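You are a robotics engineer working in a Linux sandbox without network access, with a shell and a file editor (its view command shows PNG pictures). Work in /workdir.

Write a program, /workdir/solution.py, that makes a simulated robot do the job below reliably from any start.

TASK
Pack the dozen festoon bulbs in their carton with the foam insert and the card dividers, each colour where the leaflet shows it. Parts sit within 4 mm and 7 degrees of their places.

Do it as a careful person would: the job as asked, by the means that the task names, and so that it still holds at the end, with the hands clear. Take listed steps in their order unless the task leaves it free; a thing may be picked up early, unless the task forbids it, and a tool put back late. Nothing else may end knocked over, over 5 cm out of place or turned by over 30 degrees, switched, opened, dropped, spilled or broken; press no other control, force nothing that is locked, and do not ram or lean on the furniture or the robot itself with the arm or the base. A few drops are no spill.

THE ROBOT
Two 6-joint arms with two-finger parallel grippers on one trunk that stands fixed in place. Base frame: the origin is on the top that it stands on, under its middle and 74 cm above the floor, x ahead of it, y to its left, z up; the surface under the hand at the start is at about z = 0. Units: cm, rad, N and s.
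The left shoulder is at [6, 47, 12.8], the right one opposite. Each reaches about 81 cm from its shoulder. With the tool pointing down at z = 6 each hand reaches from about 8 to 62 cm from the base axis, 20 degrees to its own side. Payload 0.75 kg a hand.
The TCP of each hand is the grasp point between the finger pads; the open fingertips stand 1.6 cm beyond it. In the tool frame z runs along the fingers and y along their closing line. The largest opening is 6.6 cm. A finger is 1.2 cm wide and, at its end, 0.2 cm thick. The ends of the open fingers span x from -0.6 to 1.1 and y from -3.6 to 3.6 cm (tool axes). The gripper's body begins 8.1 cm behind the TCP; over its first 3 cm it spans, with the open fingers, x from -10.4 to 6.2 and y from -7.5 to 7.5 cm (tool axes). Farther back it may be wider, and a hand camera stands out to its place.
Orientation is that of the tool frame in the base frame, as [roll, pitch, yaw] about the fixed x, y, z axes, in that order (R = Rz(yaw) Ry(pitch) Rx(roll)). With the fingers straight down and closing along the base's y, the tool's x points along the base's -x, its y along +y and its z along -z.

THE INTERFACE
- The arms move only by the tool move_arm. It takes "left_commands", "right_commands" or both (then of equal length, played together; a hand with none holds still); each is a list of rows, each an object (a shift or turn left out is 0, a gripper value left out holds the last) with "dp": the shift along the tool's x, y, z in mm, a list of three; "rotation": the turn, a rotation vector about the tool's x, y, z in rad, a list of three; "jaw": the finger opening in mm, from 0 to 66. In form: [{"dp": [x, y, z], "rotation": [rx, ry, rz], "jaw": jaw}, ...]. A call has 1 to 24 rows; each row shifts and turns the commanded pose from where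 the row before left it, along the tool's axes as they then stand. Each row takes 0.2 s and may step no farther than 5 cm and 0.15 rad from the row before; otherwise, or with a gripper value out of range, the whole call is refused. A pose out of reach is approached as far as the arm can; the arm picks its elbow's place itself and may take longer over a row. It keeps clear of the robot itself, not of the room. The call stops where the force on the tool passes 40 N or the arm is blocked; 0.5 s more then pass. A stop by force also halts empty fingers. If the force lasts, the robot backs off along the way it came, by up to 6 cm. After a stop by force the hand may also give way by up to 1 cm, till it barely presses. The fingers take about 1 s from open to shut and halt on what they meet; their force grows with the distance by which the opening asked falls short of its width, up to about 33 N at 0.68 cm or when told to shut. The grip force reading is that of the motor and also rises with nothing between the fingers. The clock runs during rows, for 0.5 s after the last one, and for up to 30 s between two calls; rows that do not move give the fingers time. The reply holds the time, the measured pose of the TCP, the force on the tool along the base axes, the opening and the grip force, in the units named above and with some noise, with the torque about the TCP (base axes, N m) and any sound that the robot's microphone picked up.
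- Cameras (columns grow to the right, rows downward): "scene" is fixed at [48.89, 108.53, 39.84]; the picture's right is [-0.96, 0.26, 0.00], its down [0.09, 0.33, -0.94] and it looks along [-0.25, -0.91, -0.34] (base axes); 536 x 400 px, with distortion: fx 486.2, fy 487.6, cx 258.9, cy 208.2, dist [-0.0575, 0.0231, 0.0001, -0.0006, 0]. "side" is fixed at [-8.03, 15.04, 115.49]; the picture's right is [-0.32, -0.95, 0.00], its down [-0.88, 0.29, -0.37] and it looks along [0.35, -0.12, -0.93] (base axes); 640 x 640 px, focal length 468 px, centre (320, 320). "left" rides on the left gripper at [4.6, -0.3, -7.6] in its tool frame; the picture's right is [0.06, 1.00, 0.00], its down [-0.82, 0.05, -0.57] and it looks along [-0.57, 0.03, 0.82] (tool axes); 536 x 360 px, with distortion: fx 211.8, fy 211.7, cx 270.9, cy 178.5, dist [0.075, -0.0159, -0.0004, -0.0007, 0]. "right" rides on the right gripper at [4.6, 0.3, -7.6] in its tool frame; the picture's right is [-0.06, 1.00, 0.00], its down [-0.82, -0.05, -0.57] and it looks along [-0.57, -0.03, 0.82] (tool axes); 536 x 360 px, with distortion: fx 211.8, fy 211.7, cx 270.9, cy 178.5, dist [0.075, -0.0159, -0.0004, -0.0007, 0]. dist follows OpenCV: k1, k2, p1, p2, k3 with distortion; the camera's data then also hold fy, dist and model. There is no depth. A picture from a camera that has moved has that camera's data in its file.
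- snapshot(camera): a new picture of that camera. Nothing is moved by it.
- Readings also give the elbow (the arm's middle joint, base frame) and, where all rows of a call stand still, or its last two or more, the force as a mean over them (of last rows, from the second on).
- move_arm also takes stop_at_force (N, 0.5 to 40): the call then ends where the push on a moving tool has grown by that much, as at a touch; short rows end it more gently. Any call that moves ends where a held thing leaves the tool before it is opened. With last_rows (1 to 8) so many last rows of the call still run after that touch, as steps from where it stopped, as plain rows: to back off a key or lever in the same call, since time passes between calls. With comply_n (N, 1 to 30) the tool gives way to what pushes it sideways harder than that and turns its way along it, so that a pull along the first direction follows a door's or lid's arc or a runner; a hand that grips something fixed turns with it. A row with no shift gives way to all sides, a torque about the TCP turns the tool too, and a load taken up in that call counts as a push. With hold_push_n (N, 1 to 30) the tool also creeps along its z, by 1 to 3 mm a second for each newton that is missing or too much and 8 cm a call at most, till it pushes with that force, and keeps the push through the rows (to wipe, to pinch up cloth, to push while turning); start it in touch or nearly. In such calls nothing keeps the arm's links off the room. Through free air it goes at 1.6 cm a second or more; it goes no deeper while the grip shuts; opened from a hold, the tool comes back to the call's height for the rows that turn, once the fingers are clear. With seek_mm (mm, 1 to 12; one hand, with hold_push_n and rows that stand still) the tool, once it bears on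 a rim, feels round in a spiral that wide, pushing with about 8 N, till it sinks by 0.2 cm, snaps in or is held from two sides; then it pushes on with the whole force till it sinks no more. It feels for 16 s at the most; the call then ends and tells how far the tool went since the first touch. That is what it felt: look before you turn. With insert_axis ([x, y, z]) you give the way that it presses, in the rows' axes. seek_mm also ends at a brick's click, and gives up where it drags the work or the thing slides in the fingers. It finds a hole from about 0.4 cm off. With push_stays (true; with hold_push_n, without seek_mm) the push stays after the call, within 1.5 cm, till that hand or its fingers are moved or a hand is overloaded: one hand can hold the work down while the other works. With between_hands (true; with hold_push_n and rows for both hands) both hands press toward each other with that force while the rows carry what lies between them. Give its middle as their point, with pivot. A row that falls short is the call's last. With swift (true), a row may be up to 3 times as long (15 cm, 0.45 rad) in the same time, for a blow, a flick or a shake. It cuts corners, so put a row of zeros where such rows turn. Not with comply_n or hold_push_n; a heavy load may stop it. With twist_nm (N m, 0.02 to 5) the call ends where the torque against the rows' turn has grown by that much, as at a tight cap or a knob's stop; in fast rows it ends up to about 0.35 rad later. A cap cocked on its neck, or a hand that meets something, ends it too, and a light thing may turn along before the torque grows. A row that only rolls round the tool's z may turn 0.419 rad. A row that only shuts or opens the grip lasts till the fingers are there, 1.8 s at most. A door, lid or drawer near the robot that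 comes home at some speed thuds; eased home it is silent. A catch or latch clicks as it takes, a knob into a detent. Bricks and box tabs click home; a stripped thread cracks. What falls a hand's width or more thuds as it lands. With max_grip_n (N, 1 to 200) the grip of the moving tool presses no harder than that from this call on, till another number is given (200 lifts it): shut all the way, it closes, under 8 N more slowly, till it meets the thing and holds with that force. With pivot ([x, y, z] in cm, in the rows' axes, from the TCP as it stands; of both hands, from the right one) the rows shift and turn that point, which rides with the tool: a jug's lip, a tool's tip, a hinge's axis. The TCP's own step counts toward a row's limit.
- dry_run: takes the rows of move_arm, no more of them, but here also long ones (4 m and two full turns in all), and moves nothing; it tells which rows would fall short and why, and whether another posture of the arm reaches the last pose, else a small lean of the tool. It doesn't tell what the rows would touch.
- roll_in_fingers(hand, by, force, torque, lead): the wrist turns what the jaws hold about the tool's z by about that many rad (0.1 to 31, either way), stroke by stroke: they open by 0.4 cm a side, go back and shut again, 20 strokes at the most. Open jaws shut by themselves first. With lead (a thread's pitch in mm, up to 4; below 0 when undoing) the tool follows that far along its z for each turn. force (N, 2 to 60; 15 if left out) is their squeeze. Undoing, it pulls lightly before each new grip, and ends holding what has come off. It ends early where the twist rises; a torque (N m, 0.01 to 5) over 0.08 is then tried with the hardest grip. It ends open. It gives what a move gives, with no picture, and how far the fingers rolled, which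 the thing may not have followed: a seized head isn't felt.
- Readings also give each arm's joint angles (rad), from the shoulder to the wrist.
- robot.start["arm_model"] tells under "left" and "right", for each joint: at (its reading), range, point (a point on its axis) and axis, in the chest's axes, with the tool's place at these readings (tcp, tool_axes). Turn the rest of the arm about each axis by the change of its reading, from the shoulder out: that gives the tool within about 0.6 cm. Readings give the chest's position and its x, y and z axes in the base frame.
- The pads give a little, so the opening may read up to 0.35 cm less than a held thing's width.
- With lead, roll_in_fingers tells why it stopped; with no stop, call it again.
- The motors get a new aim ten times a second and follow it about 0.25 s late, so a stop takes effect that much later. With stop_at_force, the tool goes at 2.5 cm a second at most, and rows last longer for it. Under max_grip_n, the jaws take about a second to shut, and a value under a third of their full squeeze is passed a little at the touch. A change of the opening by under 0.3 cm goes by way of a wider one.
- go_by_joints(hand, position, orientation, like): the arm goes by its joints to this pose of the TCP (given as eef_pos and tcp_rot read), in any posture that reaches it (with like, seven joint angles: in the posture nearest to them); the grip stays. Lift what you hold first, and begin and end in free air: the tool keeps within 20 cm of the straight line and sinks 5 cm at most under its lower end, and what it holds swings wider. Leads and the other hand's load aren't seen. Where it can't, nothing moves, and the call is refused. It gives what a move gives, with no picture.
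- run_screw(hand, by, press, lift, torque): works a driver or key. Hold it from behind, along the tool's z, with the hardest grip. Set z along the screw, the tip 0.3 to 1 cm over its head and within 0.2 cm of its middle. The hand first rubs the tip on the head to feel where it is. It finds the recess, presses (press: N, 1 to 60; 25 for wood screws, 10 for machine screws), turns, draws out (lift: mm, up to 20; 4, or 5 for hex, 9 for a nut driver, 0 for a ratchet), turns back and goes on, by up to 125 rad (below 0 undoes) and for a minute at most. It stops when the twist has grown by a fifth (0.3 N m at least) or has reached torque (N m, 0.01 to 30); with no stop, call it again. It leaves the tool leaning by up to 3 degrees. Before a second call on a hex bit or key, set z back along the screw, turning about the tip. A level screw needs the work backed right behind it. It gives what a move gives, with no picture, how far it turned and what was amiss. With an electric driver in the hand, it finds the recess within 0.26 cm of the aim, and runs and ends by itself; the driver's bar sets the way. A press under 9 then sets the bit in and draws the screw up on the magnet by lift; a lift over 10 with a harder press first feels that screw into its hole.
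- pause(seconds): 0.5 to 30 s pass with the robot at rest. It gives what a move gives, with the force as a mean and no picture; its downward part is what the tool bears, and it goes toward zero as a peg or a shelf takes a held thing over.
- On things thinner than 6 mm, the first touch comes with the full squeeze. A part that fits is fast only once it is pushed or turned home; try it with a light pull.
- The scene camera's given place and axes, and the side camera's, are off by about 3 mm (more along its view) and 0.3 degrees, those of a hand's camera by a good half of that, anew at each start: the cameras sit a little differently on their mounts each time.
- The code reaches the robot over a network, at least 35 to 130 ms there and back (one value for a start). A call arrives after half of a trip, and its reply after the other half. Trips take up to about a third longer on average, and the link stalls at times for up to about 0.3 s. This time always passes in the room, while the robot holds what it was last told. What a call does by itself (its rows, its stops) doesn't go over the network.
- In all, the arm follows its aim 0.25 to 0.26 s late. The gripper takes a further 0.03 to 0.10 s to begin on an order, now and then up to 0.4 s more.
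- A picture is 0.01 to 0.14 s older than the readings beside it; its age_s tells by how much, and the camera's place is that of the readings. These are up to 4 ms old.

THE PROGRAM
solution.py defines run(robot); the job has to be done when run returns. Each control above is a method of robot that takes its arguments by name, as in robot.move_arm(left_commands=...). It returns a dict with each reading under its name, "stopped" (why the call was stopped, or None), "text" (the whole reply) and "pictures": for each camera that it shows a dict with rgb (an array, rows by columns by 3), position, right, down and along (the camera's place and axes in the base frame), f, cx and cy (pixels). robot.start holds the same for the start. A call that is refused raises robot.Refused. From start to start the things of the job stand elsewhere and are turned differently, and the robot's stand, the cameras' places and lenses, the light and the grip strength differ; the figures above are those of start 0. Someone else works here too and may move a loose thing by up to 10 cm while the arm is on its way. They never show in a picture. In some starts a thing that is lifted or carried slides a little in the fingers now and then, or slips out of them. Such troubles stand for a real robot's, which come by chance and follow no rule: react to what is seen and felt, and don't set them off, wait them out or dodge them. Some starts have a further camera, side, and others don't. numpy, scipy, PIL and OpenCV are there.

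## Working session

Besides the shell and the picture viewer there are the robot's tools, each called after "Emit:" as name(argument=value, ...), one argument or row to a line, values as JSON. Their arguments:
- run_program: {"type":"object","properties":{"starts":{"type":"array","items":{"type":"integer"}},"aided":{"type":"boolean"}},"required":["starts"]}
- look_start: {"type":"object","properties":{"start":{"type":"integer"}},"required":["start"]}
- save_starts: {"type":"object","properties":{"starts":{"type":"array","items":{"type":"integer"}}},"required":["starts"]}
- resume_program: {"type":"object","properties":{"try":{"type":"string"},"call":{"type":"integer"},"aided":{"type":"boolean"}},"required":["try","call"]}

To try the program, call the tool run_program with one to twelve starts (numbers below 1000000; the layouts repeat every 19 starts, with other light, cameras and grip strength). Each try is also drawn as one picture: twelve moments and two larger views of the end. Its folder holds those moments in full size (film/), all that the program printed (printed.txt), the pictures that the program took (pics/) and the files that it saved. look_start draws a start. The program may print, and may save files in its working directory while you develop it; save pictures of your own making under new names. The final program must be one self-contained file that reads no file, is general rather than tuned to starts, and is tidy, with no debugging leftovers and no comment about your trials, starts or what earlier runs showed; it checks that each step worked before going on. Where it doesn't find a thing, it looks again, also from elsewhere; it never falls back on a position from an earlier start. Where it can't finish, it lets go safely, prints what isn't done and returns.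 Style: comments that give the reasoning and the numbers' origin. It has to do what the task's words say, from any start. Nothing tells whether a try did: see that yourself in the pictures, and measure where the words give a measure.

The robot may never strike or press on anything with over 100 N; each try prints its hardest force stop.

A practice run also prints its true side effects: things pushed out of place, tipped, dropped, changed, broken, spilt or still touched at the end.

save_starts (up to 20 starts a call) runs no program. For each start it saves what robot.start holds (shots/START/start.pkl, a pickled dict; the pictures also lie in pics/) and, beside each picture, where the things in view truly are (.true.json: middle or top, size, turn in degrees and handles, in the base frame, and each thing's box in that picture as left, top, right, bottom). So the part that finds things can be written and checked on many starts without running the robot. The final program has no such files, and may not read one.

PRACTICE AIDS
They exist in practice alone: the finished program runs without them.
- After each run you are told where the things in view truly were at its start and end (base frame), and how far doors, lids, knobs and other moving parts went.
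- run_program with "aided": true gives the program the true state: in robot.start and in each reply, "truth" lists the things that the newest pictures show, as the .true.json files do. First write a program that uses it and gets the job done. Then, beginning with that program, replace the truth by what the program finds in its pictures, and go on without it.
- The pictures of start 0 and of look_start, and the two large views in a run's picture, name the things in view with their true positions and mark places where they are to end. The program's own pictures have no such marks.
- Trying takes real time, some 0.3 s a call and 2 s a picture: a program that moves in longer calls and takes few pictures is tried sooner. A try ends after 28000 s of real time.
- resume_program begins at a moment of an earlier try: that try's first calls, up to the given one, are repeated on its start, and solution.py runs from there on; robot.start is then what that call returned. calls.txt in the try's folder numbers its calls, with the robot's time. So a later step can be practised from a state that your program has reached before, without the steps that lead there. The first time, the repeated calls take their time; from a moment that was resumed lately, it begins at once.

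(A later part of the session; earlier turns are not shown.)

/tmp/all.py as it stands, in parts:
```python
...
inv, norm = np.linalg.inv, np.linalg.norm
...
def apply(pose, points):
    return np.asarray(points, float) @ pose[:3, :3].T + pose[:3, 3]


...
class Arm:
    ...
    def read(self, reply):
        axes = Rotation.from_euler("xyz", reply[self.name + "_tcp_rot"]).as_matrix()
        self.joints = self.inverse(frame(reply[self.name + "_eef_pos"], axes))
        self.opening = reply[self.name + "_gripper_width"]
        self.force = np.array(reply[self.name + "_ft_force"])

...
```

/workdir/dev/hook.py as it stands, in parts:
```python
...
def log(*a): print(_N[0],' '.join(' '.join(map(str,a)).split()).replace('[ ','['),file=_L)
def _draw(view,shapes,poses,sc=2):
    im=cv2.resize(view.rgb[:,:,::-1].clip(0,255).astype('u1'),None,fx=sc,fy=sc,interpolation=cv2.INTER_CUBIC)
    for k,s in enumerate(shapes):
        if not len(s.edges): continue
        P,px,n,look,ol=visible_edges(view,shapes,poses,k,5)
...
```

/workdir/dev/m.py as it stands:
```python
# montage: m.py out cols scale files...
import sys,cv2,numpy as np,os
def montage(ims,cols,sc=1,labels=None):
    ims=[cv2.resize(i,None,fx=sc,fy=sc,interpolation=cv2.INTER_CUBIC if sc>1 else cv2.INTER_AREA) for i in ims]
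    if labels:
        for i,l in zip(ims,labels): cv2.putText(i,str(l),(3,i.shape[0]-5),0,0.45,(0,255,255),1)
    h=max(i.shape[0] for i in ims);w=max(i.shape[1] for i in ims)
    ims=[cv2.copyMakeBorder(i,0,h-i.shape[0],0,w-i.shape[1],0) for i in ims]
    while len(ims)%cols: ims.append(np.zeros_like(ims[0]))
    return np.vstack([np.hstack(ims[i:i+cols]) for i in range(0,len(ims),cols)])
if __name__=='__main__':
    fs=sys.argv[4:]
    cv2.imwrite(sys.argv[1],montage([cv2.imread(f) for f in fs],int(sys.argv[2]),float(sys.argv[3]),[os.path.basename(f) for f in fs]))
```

```bash
cd /workdir
python3 - <<'E'
import pickle
r=pickle.load(open('runs/014_start20/rec.pkl','rb'))
for n in (382,386,391,392,396,403,409):
    print(n,r[n-1][0],r[n-1][1] if r[n-1][0]=='snapshot' else '',[{k:v for k,v in t.items() if k!='box'} for t in r[n-1][2].get('truth',[]) if 'yellow' in t['name']][:3])
E
awk '$1>=373 && $1<=409' runs/014_start20/log.txt | grep -v " mv \| > " | cut -c1-190
```

```text
382 snapshot {'camera': 'right'} [{'name': 'yellow festoon bulb', 'centre': [34.1, -34.2, 4.3], 'size': [4.5, 4.5, 7.8], 'yaw': 137.0, 'tilt': 0, 'foot_top_z': [0.4, 8.2]}, {'name': 'yellow festoon bulb', 'centre': [34.1, -27.0, 4.3], 'size': [4.5, 4.5, 7.8], 'yaw': 59.0, 'tilt': 0, 'foot_top_z': [0.4, 8.2]}, {'name': 'yellow festoon bulb', 'centre': [6.8, -6.7, 3.9], 'size': [4.5, 4.5, 7.8], 'yaw': -5.0, 'tilt': 0, 'foot_top_z': [0.0, 7.8]}]
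386 snapshot {'camera': 'right'} [{'name': 'yellow festoon bulb', 'centre': [34.1, -34.2, 4.3], 'size': [4.5, 4.5, 7.8], 'yaw': 137.0, 'tilt': 0, 'foot_top_z': [0.4, 8.2]}, {'name': 'yellow festoon bulb', 'centre': [34.1, -27.0, 4.3], 'size': [4.5, 4.5, 7.8], 'yaw': 59.0, 'tilt': 0, 'foot_top_z': [0.4, 8.2]}, {'name': 'yellow festoon bulb', 'centre': [6.8, -6.7, 3.9], 'size': [4.5, 4.5, 7.8], 'yaw': -5.0, 'tilt': 0, 'foot_top_z': [0.0, 7.8]}]
391 snapshot {'camera': 'right'} [{'name': 'yellow festoon bulb', 'centre': [42.0, 6.0, 14.6], 'size': [4.5, 4.5, 7.8], 'yaw': 151.0, 'tilt': 7, 'foot_top_z': [10.3, 18.8]}, {'name': 'yellow festoon bulb', 'centre': [34.1, -27.0, 4.3], 'size': [4.5, 4.5, 7.8], 'yaw': 59.0, 'tilt': 0, 'foot_top_z': [0.4, 8.2]}, {'name': 'yellow festoon bulb', 'centre': [6.8, -6.7, 3.9], 'size': [4.5, 4.5, 7.8], 'yaw': -5.0, 'tilt': 0, 'foot_top_z': [0.0, 7.8]}]
392 snapshot {'camera': 'left'} [{'name': 'yellow festoon bulb', 'centre': [42.0, 6.1, 14.6], 'size': [4.5, 4.5, 7.8], 'yaw': 151.0, 'tilt': 7, 'foot_top_z': [10.3, 18.8]}, {'name': 'yellow festoon bulb', 'centre': [34.1, -27.0, 4.3], 'size': [4.5, 4.5, 7.8], 'yaw': 59.0, 'tilt': 0, 'foot_top_z': [0.4, 8.2]}, {'name': 'yellow festoon bulb', 'centre': [6.8, -6.7, 3.9], 'size': [4.5, 4.5, 7.8], 'yaw': -5.0, 'tilt': 0, 'foot_top_z': [0.0, 7.8]}]
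396 snapshot {'camera': 'right'} [{'name': 'yellow festoon bulb', 'centre': [41.9, 6.2, 7.3], 'size': [4.5, 4.5, 7.8], 'yaw': 152.0, 'tilt': 2, 'foot_top_z': [3.4, 11.3]}, {'name': 'yellow festoon bulb', 'centre': [34.1, -27.0, 4.3], 'size': [4.5, 4.5, 7.8], 'yaw': 59.0, 'tilt': 0, 'foot_top_z': [0.4, 8.2]}, {'name': 'yellow festoon bulb', 'centre': [6.8, -6.7, 3.9], 'size': [4.5, 4.5, 7.8], 'yaw': -5.0, 'tilt': 0, 'foot_top_z': [0.0, 7.8]}]
403 snapshot {'camera': 'right'} [{'name': 'yellow festoon bulb', 'centre': [41.8, 6.3, 6.1], 'size': [4.5, 4.5, 7.8], 'yaw': 152.0, 'tilt': 2, 'foot_top_z': [2.1, 10.0]}, {'name': 'yellow festoon bulb', 'centre': [34.1, -27.0, 4.3], 'size': [4.5, 4.5, 7.8], 'yaw': 59.0, 'tilt': 0, 'foot_top_z': [0.4, 8.2]}, {'name': 'yellow festoon bulb', 'centre': [6.8, -6.7, 3.9], 'size': [4.5, 4.5, 7.8], 'yaw': -5.0, 'tilt': 0, 'foot_top_z': [0.0, 7.8]}]
409 snapshot {'camera': 'right'} [{'name': 'yellow festoon bulb', 'centre': [41.9, 6.2, 4.3], 'size': [4.5, 4.5, 7.8], 'yaw': 150.0, 'tilt': 4, 'foot_top_z': [0.2, 8.4]}, {'name': 'yellow festoon bulb', 'centre': [34.1, -27.0, 4.3], 'size': [4.5, 4.5, 7.8], 'yaw': 59.0, 'tilt': 0, 'foot_top_z': [0.4, 8.2]}, {'name': 'yellow festoon bulb', 'centre': [6.8, -6.7, 3.9], 'size': [4.5, 4.5, 7.8], 'yaw': -5.0, 'tilt': 0, 'foot_top_z': [0.0, 7.8]}]
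373 FIT le+ri ca80 tr52 lo57 lo67 sh74 sh58 sh73 re84 | left -11.17 18.03 22.16 / 179.8 49.4 121.7 d[-0. 0. -0.] 0.0 | red b 5.86 9.25 6.01 / -0.0 -0.0 -179.6 d[-0.09 0.1 0.05] 0.0
373 SEAT red bulb 0.10 -0.10 0.05 / -0.0 -0.0 0.0
376 FIT ri tr82 ye98 | right -6.44 -39.73 14.69 / 179.4 28.7 -150.6 d[-0.09 0.02 -0.02] 0.0 | yello -2.02 -37.20 5.93 / 0.0 -0.0 -0.5 d[-0.21 -0.1 0.28] 0.0
377 steer 1 miss [0.09 -0.05 0.06] max 0.15 F [0.1 -0.1 3.8]
378 jaw [(5.5, 0.1)]
379 FIT ri tr76 ye83 | right -3.89 -38.11 9.93 / 179.3 28.4 -151.1 d[-0.06 0. -0.04] 0.2 | yello -2.04 -37.24 6.01 / 0.0 -0.0 -0.5 d[-0.02 -0.04 0.08] 0.0
381 steer 2 miss [0.02 -0.02 0.14] max 0.14 F [1. -0.6 1.3]
382 FIT ri tr60 ye67 | right -2.16 -37.24 6.58 / 179.9 28.4 -150.4 d[-0.06 0. 0.06] 0.2 | yello -1.99 -37.19 5.89 / 0.0 -0.0 -0.5 d[0.05 0.05 -0.11] 0.0
384 steer 2 miss [-0.05 -0.02 -0.08] max 0.10 F [0.5 0.2 3.8]
385 jaw [(4.3, 12.6)]
386 FIT ri tr56 ye70 | yello -2.00 -37.19 5.91 / 0.0 -0.2 -0.4 d[-0.01 0.01 0.02] 0.3
392 FIT ri+le ca79 tr50 lo66 lo76 sh77 sh72 sh87 fo79 ye51 | yello 5.96 2.92 16.17 / -0.3 -0.5 13.6 d[0.05 -0.07 -0.06] 0.5
392 FIT ri+le ca78 tr52 lo66 lo76 sh77 sh72 sh83 fo79 ye77 | yello 5.88 2.84 16.24 / 3.2 -8.1 13.1 d[-0.03 -0.16 0.02] 8.6
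392 SLID yellow bulb 0.77 0.17 0.00 -0.21 / 0.6 -8.5 -0.1 proud 10.35
395 steer 3 miss [-0.11 0. 0.16] max 0.19 F [4.7 8.2 2.2]
396 FIT ri ca79 lo92 sh81 sh88 fo80 ye65 | yello 5.99 3.12 8.95 / -0.6 -0.9 14.5 d[-0.01 0.01 -0.05] 0.5
396 FIT ri ca78 lo92 sh81 sh88 fo80 ye72 | yello 5.99 3.14 8.93 / -0.7 -1.3 14.3 d[-0. 0.03 -0.07] 0.8
396 TRACK yellow bulb 0.65 -0.01 0.02 0.03 / 0.2 -0.3 -0.0 proud 2.99
399 steer 3 miss [0.01 -0.05 0.06] max 0.07 F [6.7 10.4 0.9]
403 FIT ri ca80 lo100 sh78 sh92 fo69 ye63 | yello 5.86 3.29 7.71 / -0.0 -0.6 15.1 d[0.03 -0.03 -0.06] 0.1
403 FIT ri ca80 lo100 sh76 sh92 fo70 ye61 | yello 5.90 3.31 7.64 / 0.0 -0.6 15.1 d[0.07 -0. -0.12] 0.2
403 TRACK yellow bulb 0.63 0.00 0.01 0.04 / 0.1 0.0 -0.0 proud 1.75
404 jaw [(4.89, 0.1)]
407 jaw [(6.59, 0.1)]
409 FIT le+ri ca72 tr50 lo70 lo73 sh79 sh78 sh86 fo70 ye98 | left -11.19 18.03 22.17 / 179.7 49.5 121.7 d[-0. -0. 0.] 0.0 | yello 5.91 3.23 6.04 / 0.0 0.0 15.1 d[-0.05 0.17 0.07] 0.0
409 SEAT yellow bulb -0.01 0.17 0.07 / -0.0 -0.0 0.0
```

```bash
cd /workdir; cat > dev/cmp.py <<'E'
import pickle,re,sys,glob,numpy as np
from scipy.spatial.transform import Rotation as R
for d in sorted(glob.glob(f'/workdir/runs/{sys.argv[1]}*')):
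    r=pickle.load(open(d+'/rec.pkl','rb'));L=open(d+'/log.txt').read().split('\n');print('==',d[-11:])
    b=np.array([l for l in L if re.match(r'\d+ bench',l)][0].split('[')[1].strip(']').split(),float);B=R.from_euler('xyz',b[3:],degrees=True)
    out=''
    for i,l in enumerate(L):
        if re.match(r'\d+ > take (left|right) \w+ bulb',l): out+='\n'+l.split()[0]+' '+l.split()[4][0]+':'
        m=re.match(r'(\d+) (TRACK|SLID) (\w+) bulb ([\d.]+)',l)
        if not m: continue
        n=int(m[1]);c=m[3];F=[x for x in L[i-2:i] if x.startswith(f'{n} FIT')]
        F=[x for x in F if f'{c[:2]}{round(100*float(m[4]))} ' in x] or F
        p=np.array(F[0].split('|')[1].split(' d[')[0].replace('/','').split()[-6:],float);ax=(B*R.from_euler('xyz',p[3:],degrees=True)).apply([0,0,1]);cen=B.apply(p[:3])+b[:3]-1.65*ax
        T=[t for k in (1,2) for t in r[n-k][2].get('truth',[]) if c in t['name'] and r[n-k][0]=='snapshot'];t=min(T,key=lambda t:np.linalg.norm(t['centre']-cen)) if T else None
        if t is None or np.linalg.norm(t['centre']-cen)>3: out+=f' | {n} {np.degrees(np.arccos(ax[2])):.0f}/?';continue
        out+=f" | {n} {np.degrees(np.arccos(ax[2])):.0f}/{t['tilt']} "+','.join('%.0f'%(10*x) for x in cen-t['centre'])
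    print(out)
E
python3 dev/cmp.py 014
```

```text
== 014_start20

285 r: | 305 3/2 2,-4,0
312 r: | 329 0/1 2,-3,1
336 r: | 355 5/4 2,-1,1 | 357 1/1 2,0,-0 | 367 0/1 3,0,-0
373 y: | 392 9/7 3,-0,0 | 396 1/2 3,-1,0 | 403 1/2 3,-0,-0
409 g: | 430 7/? | 432 1/? | 438 0/?
444 b: | 461 3/3 3,-1,0 | 464 1/1 3,-2,-0 | 469 1/1 3,-2,0
475 g: | 498 6/5 2,-0,0 | 503 1/0 2,0,0 | 509 9/0 4,2,0
515 b: | 531 1/? | 533 4/? | 538 0/?
544 r: | 558 1/0 2,-0,0 | 561 1/0 2,-1,0 | 566 0/1 2,-0,1
572 y: | 586 1/0 3,-1,0 | 589 1/1 3,-1,-0 | 594 0/1 3,-1,0
601 y: | 620 1/1 3,-1,-1
627 y: | 642 4/3 2,-1,0 | 645 1/1 2,-1,-1 | 650 0/1 1,-0,-1
656 r:
684 r:
715 r:
746 r:
777 r:
808 r:
836 b:
867 b:
898 b:
929 b:
960 b:
991 b:
1019 g:
1021 g: | 1041 0/0 1,-1,1 | 1043 1/0 2,-0,-0 | 1047 8/0 1,1,-2
== 014_start24

317 r: | 337 1/1 -2,-0,0 | 340 1/1 -1,-0,0 | 350 6/0 1,2,-1
356 y: | 378 5/4 -2,-1,-0 | 380 1/1 -1,-0,-1 | 389 0/2 -1,-0,-0
395 g: | 412 1/? | 414 1/? | 420 nan/?
426 b: | 444 1/1 -1,-2,-1 | 447 1/1 -0,-2,-0 | 455 0/0 -1,-2,-1
461 g: | 478 2/2 -1,-1,1 | 480 0/1 -2,-0,-0 | 484 0/1 -2,0,0
490 b: | 506 1/1 -2,-2,1 | 508 0/2 -1,-1,0 | 514 0/2 -1,-1,0
520 r: | 539 2/1 -1,-2,0 | 542 1/1 -1,-2,-1 | 547 0/0 -0,-1,-1
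553 y: | 567 1/0 -0,-2,0 | 569 1/0 -0,-2,1 | 574 0/0 -1,-1,1
581 y: | 599 6/5 -2,-1,1 | 602 1/0 -2,-1,-0 | 611 nan/1 -2,-1,1
619 r: | 641 0/19 -3,-5,-2
648 r:
653 r:
658 b: | 675 1/? | 677 0/? | 687 0/?
693 g: | 711 1/0 -1,0,2 | 713 1/0 -1,0,1 | 718 7/0 1,-3,1
== 014_start27

374 r: | 391 0/1 -2,0,-1 | 393 0/1 -2,1,-0 | 398 0/1 -2,0,-1
405 r: | 427 0/1 -1,0,-0 | 434 1/92 9,14,-17 | 444 2/106 12,12,-22 | 453 0/108 1,14,-23
459 r:
461 r: | 482 0/0 1,1,-1 | 485 7/72 -10,-11,-15 | 494 0/92 -12,-13,-19 | 508 9/93 -13,2,-20
517 y: | 537 1/1 -2,-3,1 | 540 1/0 -2,-2,0 | 548 1/1 -2,-3,-0
555 g: | 574 1/1 -1,-2,-1 | 577 1/2 -0,-0,-1 | 582 1/1 0,-1,-2
588 b: | 603 1/? | 606 1/? | 612 14/? | 619 13/? | 621 0/? | 626 0/?
632 g: | 648 1/1 -2,0,1 | 650 1/1 -2,-0,0 | 654 1/1 -2,0,-0
660 b:
674 b: | 689 0/1 -2,-1,1 | 691 2/0 -1,0,0 | 697 0/2 -1,1,1
703 r:
706 r:
711 r:
780 r:
791 r:
826 r:
849 y: | 879 2/1 0,-2,1 | 883 1/1 -1,-1,-0 | 888 0/1 -1,-1,0
895 y: | 914 1/1 -2,-0,-2 | 916 0/0 -3,1,-1 | 922 0/1 -3,-0,-1
931 r:
937 b: | 961 1/2 -3,-2,1
968 b: | 986 1/1 -2,-0,-1 | 989 0/0 -2,0,-1 | 995 1/1 -3,0,1
1001 g:
1028 g:
== 014_start32

354 r: | 371 1/0 -2,4,0 | 373 0/1 -3,5,-0 | 377 0/1 -2,5,0
383 y: | 398 4/3 -2,4,0 | 401 1/1 -2,4,0 | 406 0/2 -2,5,-0 | 412 0/2 -2,4,-1 | 414 0/1 -2,4,-0 | 420 0/2 -3,4,1
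426 g:
427 g: | 441 0/0 -2,4,0 | 443 1/0 -2,4,-0 | 448 0/1 -2,4,-1
454 b: | 471 1/1 -0,3,-1 | 473 0/0 -1,3,-0 | 479 0/1 -1,3,-1
485 g: | 506 1/1 -2,3,1 | 509 1/0 -2,4,0 | 518 14/2 0,7,1 | 525 1/11 -2,5,-1
532 g: | 549 1/? | 551 0/? | 556 1/?
562 b: | 581 7/? | 584 7/? | 594 0/?
600 r: | 623 1/0 -2,3,-0 | 625 1/0 -2,4,-1 | 632 0/1 -2,4,-0
638 y: | 655 0/0 -0,3,-0 | 657 1/1 -1,3,-0 | 662 0/1 -1,4,0
669 y: | 690 5/5 -3,3,1 | 695 0/1 -3,3,0 | 705 0/1 -3,3,1
714 r: | 737 1/2 0,3,-1
744 r: | 766 0/1 -4,5,-1 | 769 1/1 -6,4,-2 | 778 0/0 -5,4,-1
784 b: | 808 0/0 -3,2,-0 | 811 0/0 -3,3,-0 | 817 0/0 -3,3,0
823 g:
825 g:
888 g:
896 g:
896 g:
896 g:/workdir/dev/cmp.py:15: RuntimeWarning: invalid value encountered in arccos
  if t is None or np.linalg.norm(t['centre']-cen)>3: out+=f' | {n} {np.degrees(np.arccos(ax[2])):.0f}/?';continue
/workdir/dev/cmp.py:16: RuntimeWarning: invalid value encountered in arccos
  out+=f" | {n} {np.degrees(np.arccos(ax[2])):.0f}/{t['tilt']} "+','.join('%.0f'%(10*x) for x in cen-t['centre'])
```

```bash
cd /workdir; sed -i 's/np.arccos(ax\[2\])/np.arccos(min(ax[2],1))/g' dev/cmp.py; grep -E "^40[34] (FIT|SEAT)" runs/014_start27/log.txt | cut -c1-260; grep -h "SEAT .* bulb" runs/014*/log.txt | awk '{printf "%s,%s,%s  ", $5,$6,$7}'; python3 dev/m.py /tmp/a.png 2 0.8 runs/014_start27/o0404_{left,right}.jpg runs/014_start27/o0612_right.jpg runs/014_start32/o0518_right.jpg
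```

```text
404 FIT le+ri ca28 tr71 lo42 lo35 sh64 sh36 sh23 fo31 re30 | left -3.46 20.75 21.02 / -178.8 47.6 100.1 d[-0. 0. 0.] 0.0 | red b 6.12 9.20 5.94 / -0.0 0.0 -30.1 d[0. 0. 0.] 0.0
404 FIT le+ri ca28 tr71 lo42 lo32 sh66 sh34 sh27 fo4 re83 | left -3.46 20.75 21.02 / -178.8 47.6 100.0 d[-0. 0. 0.] 0.0 | red b 6.24 9.54 7.27 / -0.0 0.0 -30.1 d[0.11 0.34 1.32] 0.0
0.10,-0.10,0.05  -0.01,0.17,0.07  0.11,0.00,-0.13  0.14,-0.10,-0.09  -0.06,0.05,-0.01  0.04,0.13,0.02  -0.04,-0.08,0.06  -0.09,-0.05,0.07  0.00,0.08,0.01  -0.10,-0.02,0.02  0.08,0.03,0.06  -0.03,-0.13,0.05  0.14,0.06,-0.15  0.24,-0.08,-0.07  -0.08,0.13,0.01  -0.08,0.05,0.00  -0.13,0.08,0.11  -0.08,-0.05,0.12  0.13,0.02,0.07  0.11,0.02,0.08  -0.02,-0.04,-0.07  0.08,-0.06,0.08  0.15,-0.07,-0.09  0.00,0.20,-0.09  0.07,0.10,0.02  0.08,0.08,0.01  0.13,-0.10,0.15  -0.05,0.08,0.07  0.12,-0.08,0.05  -0.08,0.11,-0.00  0.04,-0.04,0.06  0.00,0.06,-0.15  0.35,0.11,-0.09  -0.03,0.04,-0.04  0.08,0.02,0.07  -0.02,-0.08,0.07  0.00,-0.12,0.08  0.02,-0.04,0.04  0.04,0.23,0.03  0.10,-0.14,0.06  
```

View /tmp/a.png

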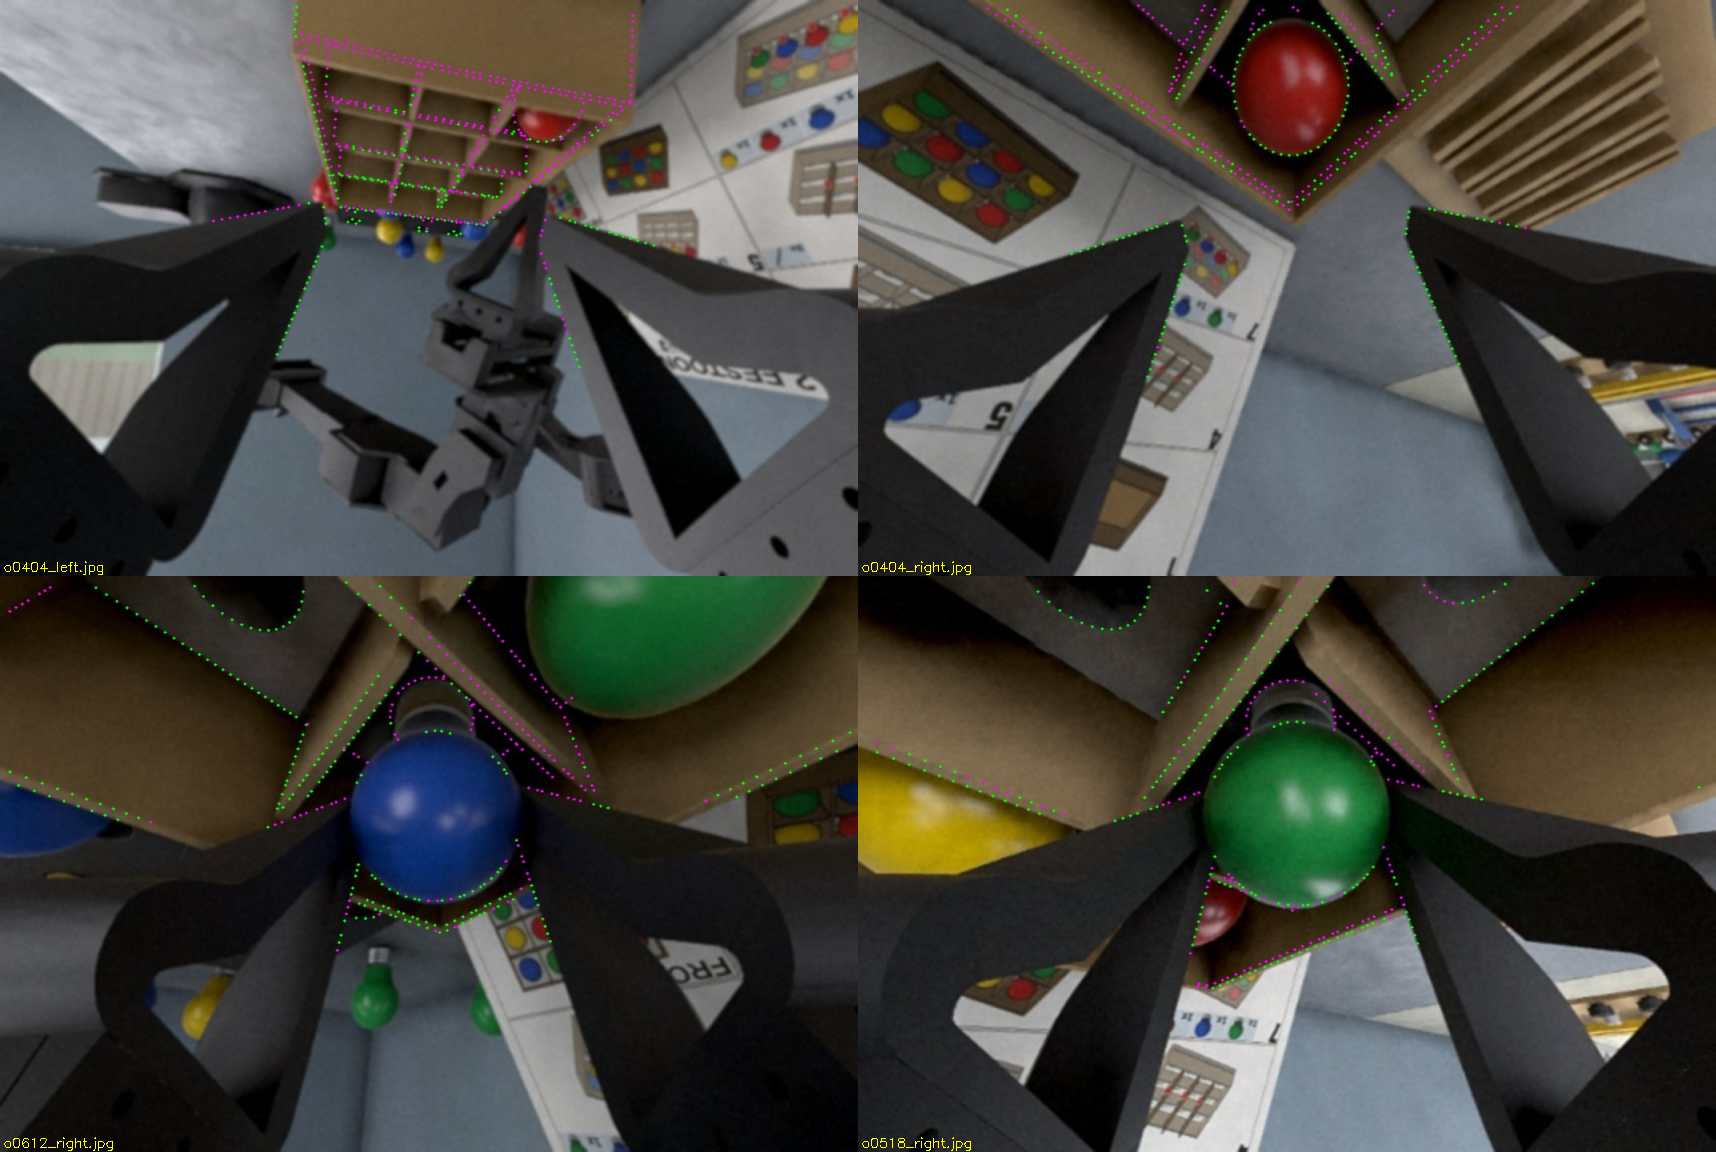

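```bash
cd /workdir; awk '$1>=391 && $1<=403' runs/014_start27/log.txt | grep -v " > " | cut -c1-190; grep -E "^(427|434|482|537|554) FIT" runs/014_start27/log.txt | cut -c1-100; python3 - <<'E'
import pickle
r=pickle.load(open('runs/014_start27/rec.pkl','rb'))
for n in (391,398,403,404,427,482,537):
    print(n,[(t['name'][:4],t['centre'],t['tilt']) for t in r[n-1][2].get('truth',[]) if 'foam' in t['name'] or 'red' in t['name'] and t['centre'][1]>-3 or 'short' in t['name'] and t['centre'][1]>-3])
E
grep -E "END (carton|foam|long|short)" runs/014_start27/log.txt
```

```text
391 FIT ri+le ca80 tr59 lo62 lo87 sh50 sh64 sh82 fo89 re70 | red b 6.00 9.38 16.37 / 0.1 0.4 -29.4 d[-0.06 -0.02 -0.04] 0.1
391 FIT ri+le ca80 tr59 lo59 lo90 sh50 sh69 sh84 fo87 re73 | red b 6.00 9.38 16.36 / -0.6 0.6 -29.4 d[-0.06 -0.02 -0.05] 0.7
391 TRACK red bulb 0.70 0.02 0.00 0.01 / 0.0 0.1 -0.0 proud 10.42
392 mv right 8 dq [0.56 -8.57 21.8 -2.68 -18.4 -1.09] dp [-0.04 -0.07 -0.15] F [0.8 0.3 1.6] w 4.29
392 steer 1 miss [-0.02 -0.06 -0.16] max 0.17 F [0.8 0.3 1.6]
393 FIT ri ca99 lo98 sh81 fo61 re73 | red b 6.16 9.25 9.30 / 0.1 0.3 -30.2 d[-0.03 -0.01 0. ] 0.4
393 FIT ri ca99 lo98 sh81 fo60 re77 | red b 6.11 9.19 9.35 / 1.8 -0.2 -30.3 d[-0.09 -0.07 0.05] 2.2
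393 TRACK red bulb 0.73 0.00 0.00 -0.01 / 0.0 -0.4 -0.0 proud 3.36
394 mv right 1 dq [0.08 -4.27 10.19 0.25 -7.24 3.17] dp [-0.05 -0.04 -0.06] F [-6.7 -10.8 -1.9] w 4.29
394 steer 1 miss [-0.03 -0.03 -0.08] max 0.09 F [-6.7 -10.8 -1.9]
395 mv right 1 dq [0.21 -3.33 12.91 -0.55 -7.44 2.34] dp [-0.08 -0.1 -0.22] F [6.3 9.5 1. ] w 4.29
396 mv right 1 dq [1.06 -4.84 16.67 -1.3 -8.53 4.99] dp [-0.14 -0.12 -0.25] F [7.4 10.6 0.9] w 4.29
397 mv right 1 dq [1.25 -7.1 9.21 0.8 -3.26 -3.38] dp [-0.14 -0.04 0.12] F [8.1 10.2 0.2] w 4.29
398 FIT ri ca85 lo100 sh70 fo71 re59 | red b 6.25 9.20 7.24 / 0.2 -0.2 -30.3 d[-0.01 -0.03 -0.03] 0.4
398 FIT ri ca85 lo100 sh67 fo71 re58 | red b 6.25 9.19 7.22 / 1.6 -0.4 -30.3 d[-0.01 -0.05 -0.06] 1.8
398 TRACK red bulb 0.59 0.03 0.00 0.03 / 0.1 -0.3 -0.0 proud 1.30
399 jaw [(4.69, 0.0)]
400 mv right 7 dq [0.03 -7.52 6.07 -2.25 3.89 -0.98] dp [-0.07 -0.17 0.22] F [0.4 1.4 -3.3] w 4.89
401 mv right 4 dq [-0.15 -7.44 24.12 -2.68 -9.31 3.99] dp [-0.06 -0.19 -0.35] F [-1.5 -0.7 0.5] w 4.89
402 jaw [(6.59, 0.1)]
427 FIT ri+le ca25 tr66 lo40 lo29 sh56 sh64 sh40 fo22 re76 | red b 6.08 9.11 16.22 / -0.0 0.4 -0.0 d
427 FIT ri+le ca28 tr56 lo41 lo34 sh54 sh57 sh47 fo20 re75 | red b 6.15 9.09 16.14 / -0.5 1.0 -0.1 d
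434 FIT ri ca6 lo62 sh45 fo4 re0 | red b 6.21 9.42 9.70 / 0.4 -0.1 0.0 d[-0.05 0.08 -0.03] 0.1
434 FIT ri ca7 lo61 sh50 fo4 re59 | red b 6.66 9.85 10.94 / 0.7 -0.3 0.1 d[0.4 0.52 1.2 ] 0.4
482 FIT ri+le ca75 tr62 lo56 lo61 sh48 sh57 sh84 re73 fo38 | red b 6.45 9.33 15.93 / 0.1 -0.2 -0.2 d
482 FIT ri+le ca74 tr57 lo80 lo61 sh48 sh57 sh85 re76 fo38 | red b 6.54 9.35 15.84 / 0.1 0.2 -0.3 d[
537 FIT ri+le ca82 tr68 lo66 lo88 sh57 sh62 sh57 fo80 ye78 | yello 5.81 2.96 16.51 / 0.1 0.8 -30.2 d
537 FIT ri+le ca82 tr73 lo65 lo88 sh59 sh62 sh59 fo79 ye74 | yello 5.80 2.96 16.50 / 0.6 0.8 -30.2 d
554 FIT le+ri ca78 tr68 lo65 lo75 sh53 sh40 sh47 fo68 ye100 | left -2.91 20.53 22.08 / 179.8 49.0 99
391 [('foam', [36.1, -7.0, 1.7], 0), ('shor', [36.1, -1.0, 5.1], 0), ('red ', [42.0, 2.3, 14.8], 1)]
398 [('foam', [36.1, -7.0, 1.7], 0), ('shor', [36.1, -1.0, 5.1], 0), ('red ', [42.3, 2.1, 5.7], 1)]
403 [('foam', [36.1, -6.4, 2.4], 3), ('shor', [36.1, -0.5, 6.2], 2), ('red ', [42.2, 2.6, 5.5], 3)]
404 [('foam', [36.1, -6.4, 2.4], 3), ('shor', [36.1, -0.5, 6.2], 2), ('red ', [42.2, 2.6, 5.5], 3)]
427 [('foam', [36.1, -6.4, 2.4], 3), ('shor', [36.1, -0.5, 6.2], 2), ('red ', [42.2, 2.6, 5.5], 3), ('red ', [42.0, 2.0, 14.6], 1)]
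482 [('foam', [35.8, -7.2, 1.7], 0), ('shor', [35.8, -1.1, 5.1], 0), ('red ', [42.2, 2.2, 14.4], 0), ('red ', [41.5, 1.7, 4.3], 10)]
537 [('foam', [36.2, -6.8, 1.7], 0), ('shor', [36.2, -0.7, 5.1], 1), ('red ', [42.6, 2.7, 4.3], 10)]
1042 END carton [0. -0. -0. 0. 0. 0.]
1042 END long divider [3.12 -0.04 1.98 0.23 -0.07 -89.94]
1042 END long divider [-3. -0.07 1.94 -0.06 0.05 -90.09]
1042 END short divider [0.06 -6.13 2.94 0.3 0.09 0.61]
1042 END short divider [0.07 -0.06 2.93 0.06 -0.08 0.15]
1042 END short divider [0.08 6.05 2.93 -0.01 -0.03 0.31]
1042 END foam insert [0.02 0.05 0.41 -0.03 -0.03 -90.07]
```

```bash
cd /workdir; cat > dev/end.py <<'E'
import pickle,re,sys,glob,numpy as np
for d in sorted(glob.glob(f'/workdir/runs/{sys.argv[1]}*')):
    try: r=pickle.load(open(d+'/rec.pkl','rb'))
    except: continue
    S={};F=None;C={}
    for n,(k,a,x) in enumerate(r):
        if k!='snapshot': continue
        for t in x.get('truth',[]):
            if 'foam' in t['name']: F=t
        for t in x.get('truth',[]):
            if F is None: break
            o=np.array(t['centre'])-F['centre']
            if 'bulb' in t['name'] and abs(o[0])<9 and abs(o[1])<12 and t['centre'][2]<4.8:
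                c=(round(o[0]/6.1),round(o[1]/6.1+.5)-.5);S[c]=(t['name'][0],t['tilt'],np.round(10*(o[:2]-np.array(c)*6.1)).astype(int).tolist())
            if 'divider' in t['name'] and abs(o[0])<9 and abs(o[1])<12 and t['centre'][2]<5.8:
                c=(round(o[0]/3.05),round(o[1]/3.05));C[c]=(t['name'][0],t['tilt'],np.round(10*(o[:2]-np.array(c)*3.05)).astype(int).tolist()+[t['centre'][2]])
    print(d[-11:],*[f'{a}{b}{c}'.replace(' ','') for k,(a,b,c) in [*sorted(C.items()),*sorted(S.items(),reverse=True)]])
E
python3 dev/end.py 011; python3 dev/end.py 014;  awk '$1>=617 && $1<=653' runs/014_start24/log.txt | grep -v " > \| mv " | cut -c1-230;  python3 - <<'E'
import pickle
r=pickle.load(open('runs/014_start24/rec.pkl','rb'))
for n in (623,629,632,640,641,653):
    print(n,[(t['centre'],t['tilt'],t['yaw']) for t in r[n-1][2].get('truth',[]) if 'red' in t['name'] and t['centre'][1]<-20])
E
python3 dev/m.py /tmp/a.png 3 0.6 runs/014_start24/o06{23,27,29,32,41}_right.jpg runs/014_start24/o0641_left.jpg
```

```text
/011_start0 l2[0,0,4.6] s1[1,0,5.1] s1[1,0,5.1] s1[1,0,5.1] l0[1,0,4.6] r0[0,0] y0[0,0] b0[0,-1] g0[0,0] r0[1,-2] y0[0,-2] r0[1,-1] b0[0,-2] g0[0,0]
/011_start3 l0[0,1,4.6]
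014_start20 l0[0,-1,4.6] s2[1,-1,5.1] s2[1,-1,5.1] s2[1,-1,5.1] l0[1,-1,4.6] r0[-1,1] y0[1,0] b0[-1,0] g0[-1,0] r0[0,-1] y0[0,0] y0[0,2] g0[0,-1]
014_start24 l0[0,0,4.6] s2[0,0,5.1] s1[0,0,5.1] s1[0,0,5.1] l0[1,0,4.6] r0[0,2] y0[0,0] b0[0,-1] g0[0,1] b0[0,0] r0[0,0] y0[0,0] y0[-1,1] g0[0,0]
014_start27 l3[0,-1,4.6] s0[0,0,5.1] s0[0,0,5.1] s0[0,0,5.1] l0[1,0,4.6] r10[-2,4] y0[1,0] g0[1,0] g0[0,0] b0[1,0] y0[0,-2] y0[-1,0] b0[-1,0]
014_start32 l1[0,-1,4.6] s1[1,0,5.1] s0[1,1,5.1] s0[1,1,5.1] l0[1,2,4.6] r0[-1,1] y0[0,1] g0[-1,-1] b0[1,-1] r0[0,-1] y0[-1,-1] y0[-1,0] r0[-1,1] b0[0,-1]
617 FIT le+ri ca75 tr70 lo87 lo67 sh55 sh53 sh78 fo23 ye82 | left 3.34 20.76 21.51 / -178.7 48.3 83.3 d[0.04 0.02 0.03] 0.1 | yello -6.19 9.12 6.03 / -0.0 -0.0 135.3 d[-0.11 0.08 0.07] 0.0
617 SEAT yellow bulb 0.13 0.02 0.07 / 0.0 -0.0 -0.0
623 FIT ri tr100 re49 | right -5.74 -47.29 9.48 / 161.2 -43.2 -178.6 d[-0.07 0.03 0.08] 0.2 | red b -13.15 -44.64 1.88 / 1.5 76.9 -35.3 d[-0.43 0.19 -0.37] 2.6
625 steer 2 miss [0.09 -0.12 0.07] max 0.21 F [5.3 -2.9 -2.7]
626 jaw [(5.51, 0.1)]
627 FIT ri tr100 re55 | right -10.91 -46.89 5.00 / 162.0 -40.9 158.3 d[-0.01 0.05 0.01] 0.1 | red b -12.98 -44.61 2.04 / -2.3 74.0 -34.7 d[0.18 0.03 0.16] 5.2
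628 steer 1 miss [0.01 -0.07 0.02] max 0.08 F [5.5 -2.8 -3.4]
629 FIT ri tr100 re53 | right -12.49 -44.88 2.30 / 164.9 -38.1 161.1 d[0.01 -0. -0.01] 0.0 | red b -12.92 -44.74 2.15 / -6.2 69.5 -33.3 d[0.05 -0.13 0.11] 7.0
630 steer 1 miss [-0.07 -0.03 0. ] max 0.09 F [5.2 -2.3 -3.2]
631 jaw [(4.36, 12.5)]
632 FIT ri re43 | red b -12.95 -44.72 2.11 / -7.2 69.3 -33.7 d[-0.03 0.02 -0.04] 0.6
639 steer 1 miss [-0.16 -0.14 -0.18] max 0.28 F [0.3 -0.5 2.4]
641 FIT ri+le ca77 tr83 lo77 lo79 sh67 sh67 sh84 re28 | red b 6.13 -51.36 6.94 / -0.1 0.3 180.0 d[0. 0.01 0. ] 0.0
641 FIT ri+le ca77 tr83 lo77 lo79 sh67 sh67 sh84 re28 | red b 6.13 -51.36 6.94 / -0.1 0.3 180.0 d[0. 0.01 0. ] 0.0
641 TRACK red bulb 0.28 0.00 -0.00 0.00 / 0.0 0.0 -0.0 proud 1.39
642 steer 1 miss [-0.01 -0.18 -0.08] max 0.20 F [-4.5 0.3 1.1]
645 jaw [(6.6, 0.0)]
648 jaw [(6.6, 0.0)]
653 FIT ri tr100 re2 | right 2.66 -50.48 15.24 / 179.9 19.5 165.4 d[-0.03 0.02 0.01] 0.0 | red b 6.00 -51.50 5.55 / 0.0 0.0 180.0 d[-0. -0. 0.] 0.0
653 TROUBLE in take the red bulb is not where it was
653 TROUBLE in take_bulb the red bulb is not where it was
653 TROUBLE in pack_bulb the red bulb is not where it was
623 [([21.6, -46.5, 1.9], 79, 125.0)]
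629 [([21.6, -46.5, 1.9], 79, 125.0)]
632 [([21.5, -46.5, 1.9], 79, 124.0)]
640 [([42.5, -53.0, 5.5], 19, -5.0)]
641 [([42.5, -53.0, 5.5], 19, -5.0)]
653 [([43.8, -54.5, 1.9], 79, -14.0)]
```

View /tmp/a.png

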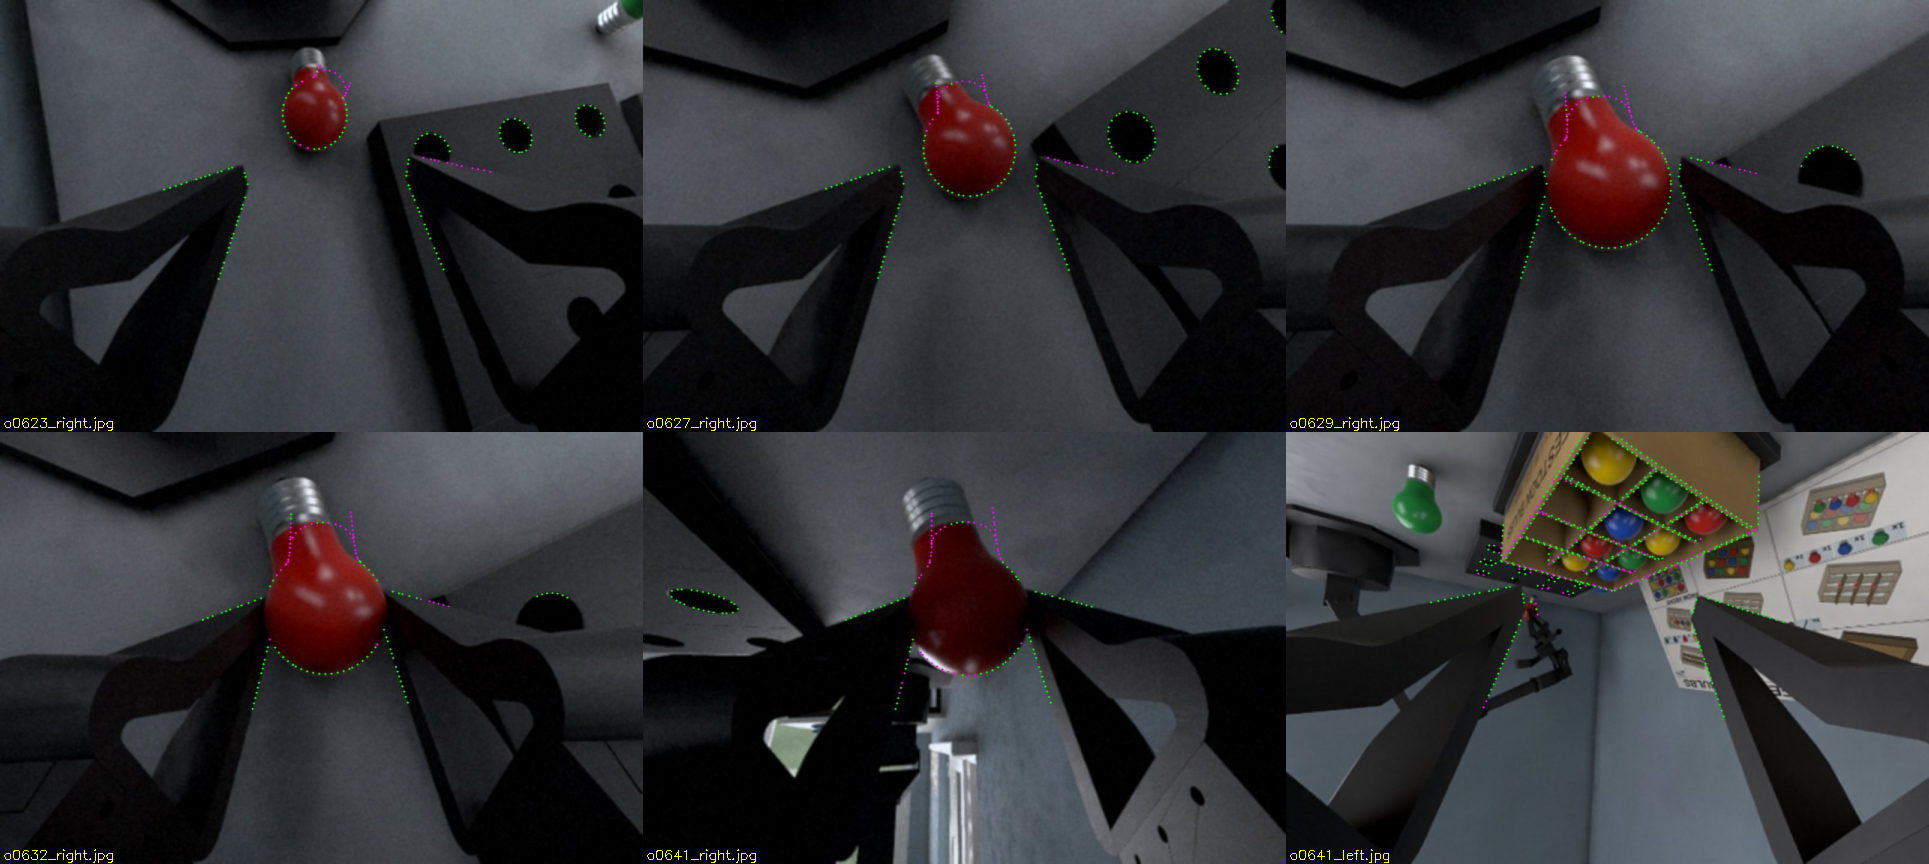

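```bash
cd /workdir
python3 - <<'E'
import pickle
r=pickle.load(open('runs/014_start27/rec.pkl','rb'))
for n in (358,361,363,366,369,372,663,667,673,676):
    print(n,[(t['centre'],t['tilt']) for t in r[n-1][2].get('truth',[]) if 'blue' in t['name']])
E
awk '$1>=660 && $1<=676' runs/014_start27/log.txt | grep -v " > \| mv " | cut -c1-230; awk '$1>=398 && $1<=406 || $1>=313 && $1<=335' runs/014_start32/log.txt | grep -v " > " | cut -c1-160 | grep -v "^3[12][0-9] mv\|^33. mv"
```

```text
358 [([38.8, -51.8, 3.9], 0), ([33.2, -24.4, 3.9], 0)]
361 [([38.8, -51.8, 3.9], 0), ([33.2, -24.4, 3.9], 0)]
363 [([38.8, -51.8, 3.9], 0), ([33.2, -24.4, 3.9], 0)]
366 [([38.8, -51.8, 3.9], 0), ([33.2, -24.4, 3.9], 0)]
369 [([38.8, -51.8, 3.9], 0), ([33.2, -24.4, 3.9], 0)]
372 [([38.8, -51.8, 3.9], 0), ([33.2, -24.4, 3.9], 0)]
663 [([38.8, -51.8, 3.9], 0), ([33.2, -24.4, 3.9], 0)]
667 [([43.1, -60.8, 1.9], 79), ([33.2, -24.4, 3.9], 0)]
673 [([43.1, -60.8, 1.9], 79), ([33.2, -24.4, 3.9], 0)]
676 [([43.1, -60.8, 1.9], 79), ([33.2, -24.4, 3.9], 0)]
660 FIT le+ri ca76 tr57 lo75 lo73 sh37 sh38 sh47 gr74 fo19 | left -11.62 17.89 22.22 / -179.8 50.0 122.3 d[-0. 0. -0.] 0.0 | green 0.05 9.35 5.97 / -0.0 0.0 30.0 d[0.01 0.12 0.02] 0.0
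660 FIT le+ri ca76 tr57 lo75 lo73 sh37 sh38 sh47 gr72 fo19 | left -11.62 17.89 22.22 / -179.8 50.0 122.3 d[-0. 0. -0.] 0.0 | green 0.04 9.35 5.98 / -0.0 0.0 30.0 d[0. 0.12 0.03] 0.0
660 SEAT green bulb 0.07 0.10 0.02 / -0.0 0.0 -0.0
663 FIT ri tr96 bl86 | right -0.84 -44.31 15.09 / 178.4 19.5 179.3 d[-0.03 0.03 0.02] 0.1 | blue 2.82 -44.78 5.45 / -0.0 -0.0 -0.2 d[0.15 0.04 -0.2 ] 0.0
665 steer 2 miss [0.02 -0.17 0.16] max 0.25 F [2. 0. -1.9]
666 jaw [(5.5, 0.1)]
667 FIT ri tr100 bl2 | right 1.49 -44.56 9.79 / 179.6 20.2 180.0 d[-0.01 0.02 0.05] 0.1 | blue 2.81 -44.78 5.47 / -0.0 -0.0 -0.2 d[-0.01 -0.01 0.02] 0.0
667 TROUBLE in take the blue bulb is not where it was
667 TROUBLE in take_bulb the blue bulb is not where it was
667 TROUBLE in pack_bulb the blue bulb is not where it was
668 jaw [(6.0, 0.0)]
671 jaw [(6.6, 0.0)]
673 FIT ri tr100 | right 1.52 -44.60 15.61 / 179.5 20.3 179.9 d[0. -0. 0.01] 0.1
676 FIT ri ca79 tr100 lo50 sh50 sh68 sh53 bl90 | right -4.95 -20.00 15.84 / -178.8 20.4 -135.0 d[-0.08 -0.06 0.06] 0.2 | blue -2.90 -17.42 5.66 / -0.0 -0.0 -0.2 d[-0.01 0.04 0.01] 0.0
313 FIT le+ri ca82 lo67 lo81 sh86 sh87 sh65 fo86 | short 0.12 6.03 8.03 / 0.2 -0.3 0.0 d[-0.03 0.04 -0.04] 0.2
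313 FIT le+ri ca81 lo67 lo82 sh86 sh87 sh66 fo86 | short 0.12 6.04 7.99 / 0.4 -0.3 -0.0 d[-0.03 0.06 -0.07] 0.3
313 TRACK short divider 0.65 0.02 0.00 0.03 / -0.1 -0.1 0.0 proud 5.17
318 steer 5 miss [-0.09 -0.01 0.03] max 0.11 F [-2.6 5.9 -0.7]
327 BLOCKED
329 FIT le+ri ca74 lo55 lo72 sh53 sh56 sh81 fo72 | short 0.10 5.89 3.41 / -0.5 -0.2 0.1 d[-0.1 0.1 0.01] 0.2
329 TRACK short divider 0.81 -0.01 0.00 -0.02 / 0.1 0.2 0.0 proud 0.55
330 jaw [(1.59, 0.2)]
333 jaw [(6.59, 0.0)]
335 FIT le+ri ca76 tr100 lo69 lo81 sh85 sh86 sh91 fo91 | left 0.64 5.91 15.80 / -179.1 18.4 -179.5 d[-0.03 0.13 -0.06] 0.2
335 SEAT short divider 0.03 -0.03 0.00 / 0.6 0.0 -0.3
398 FIT ri+le ca82 tr75 lo70 lo76 sh78 sh70 sh84 fo90 ye58 | yello 6.09 2.90 16.60 / -0.3 -1.2 14.1 d[-0.08 -0.03 0.01] 0.4
398 FIT ri+le ca82 tr75 lo70 lo76 sh76 sh70 sh84 fo88 ye68 | yello 6.05 2.87 16.67 / 0.9 -3.5 14.2 d[-0.12 -0.06 0.07] 2.9
398 SLID yellow bulb 0.68 0.05 0.01 -0.13 / 0.4 -2.8 -0.2 proud 10.72
399 mv right 8 dq [-7.98 0.27 3.48 9.55 -2.87 -10.51] dp [0.23 -0.2 -0.13] F [-1.4 -1.4 1.6] w 4.29
400 mv right 1 dq [-3.17 -2.47 5.4 -0.2 -5.96 -1.97] dp [0.16 -0.11 -0.01] F [0.1 0.7 -1.1] w 4.29
400 steer 2 miss [0.15 -0.13 -0.15] max 0.25 F [0.1 0.7 -1.1]
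401 FIT ri ca91 lo92 sh72 sh87 fo90 ye77 | yello 5.96 3.17 9.26 / -0.4 -0.7 14.7 d[0. 0.05 -0.04] 0.5
401 FIT ri ca91 lo92 sh71 sh87 fo90 ye72 | yello 5.96 3.18 9.24 / -0.4 -1.2 14.7 d[0. 0.05 -0.06] 1.1
401 TRACK yellow bulb 0.77 0.01 0.00 0.02 / 0.2 -0.4 0.0 proud 3.30
402 mv right 1 dq [-1.04 -0.24 0.97 5.64 -1.62 3.93] dp [-0.03 0.03 -0.01] F [-4.9 -6.8 -0.5] w 4.29
403 mv right 1 dq [2.7 -1.36 6.11 -6.61 -5.15 5.07] dp [-0.05 0. -0.1 ] F [-4.1 -5.6 -2.7] w 4.29
403 steer 2 miss [-0.02 -0.01 -0.12] max 0.12 F [-4.1 -5.6 -2.7]
404 mv right 1 dq [0.17 -1.49 19.54 0.99 -15.25 -1.52] dp [-0.1 -0.08 -0.52] F [-1. -1.2 1.1] w 4.29
405 mv right 1 dq [-0.27 0.32 5.72 0.39 -4.08 -0.19] dp [-0.02 -0.04 -0.2 ] F [-4.8 -5.8 -2.3] w 4.29
405 BLOCKED
406 FIT ri ca92 lo87 sh71 sh89 fo87 ye77 | yello 6.28 3.10 9.03 / 0.2 -0.2 14.8 d[0. 0.01 0.03] 0.2
406 FIT ri ca92 lo87 sh71 sh89 fo87 ye73 | yello 6.28 3.10 9.03 / 0.3 -0.4 14.7 d[0. 0.01 0.02] 0.5
406 TRACK yellow bulb 0.77 0.00 0.00 0.00 / 0.0 -0.2 0.0 proud 3.08
406 TROUBLE in pack_bulb the yellow bulb did not enter its hole
```

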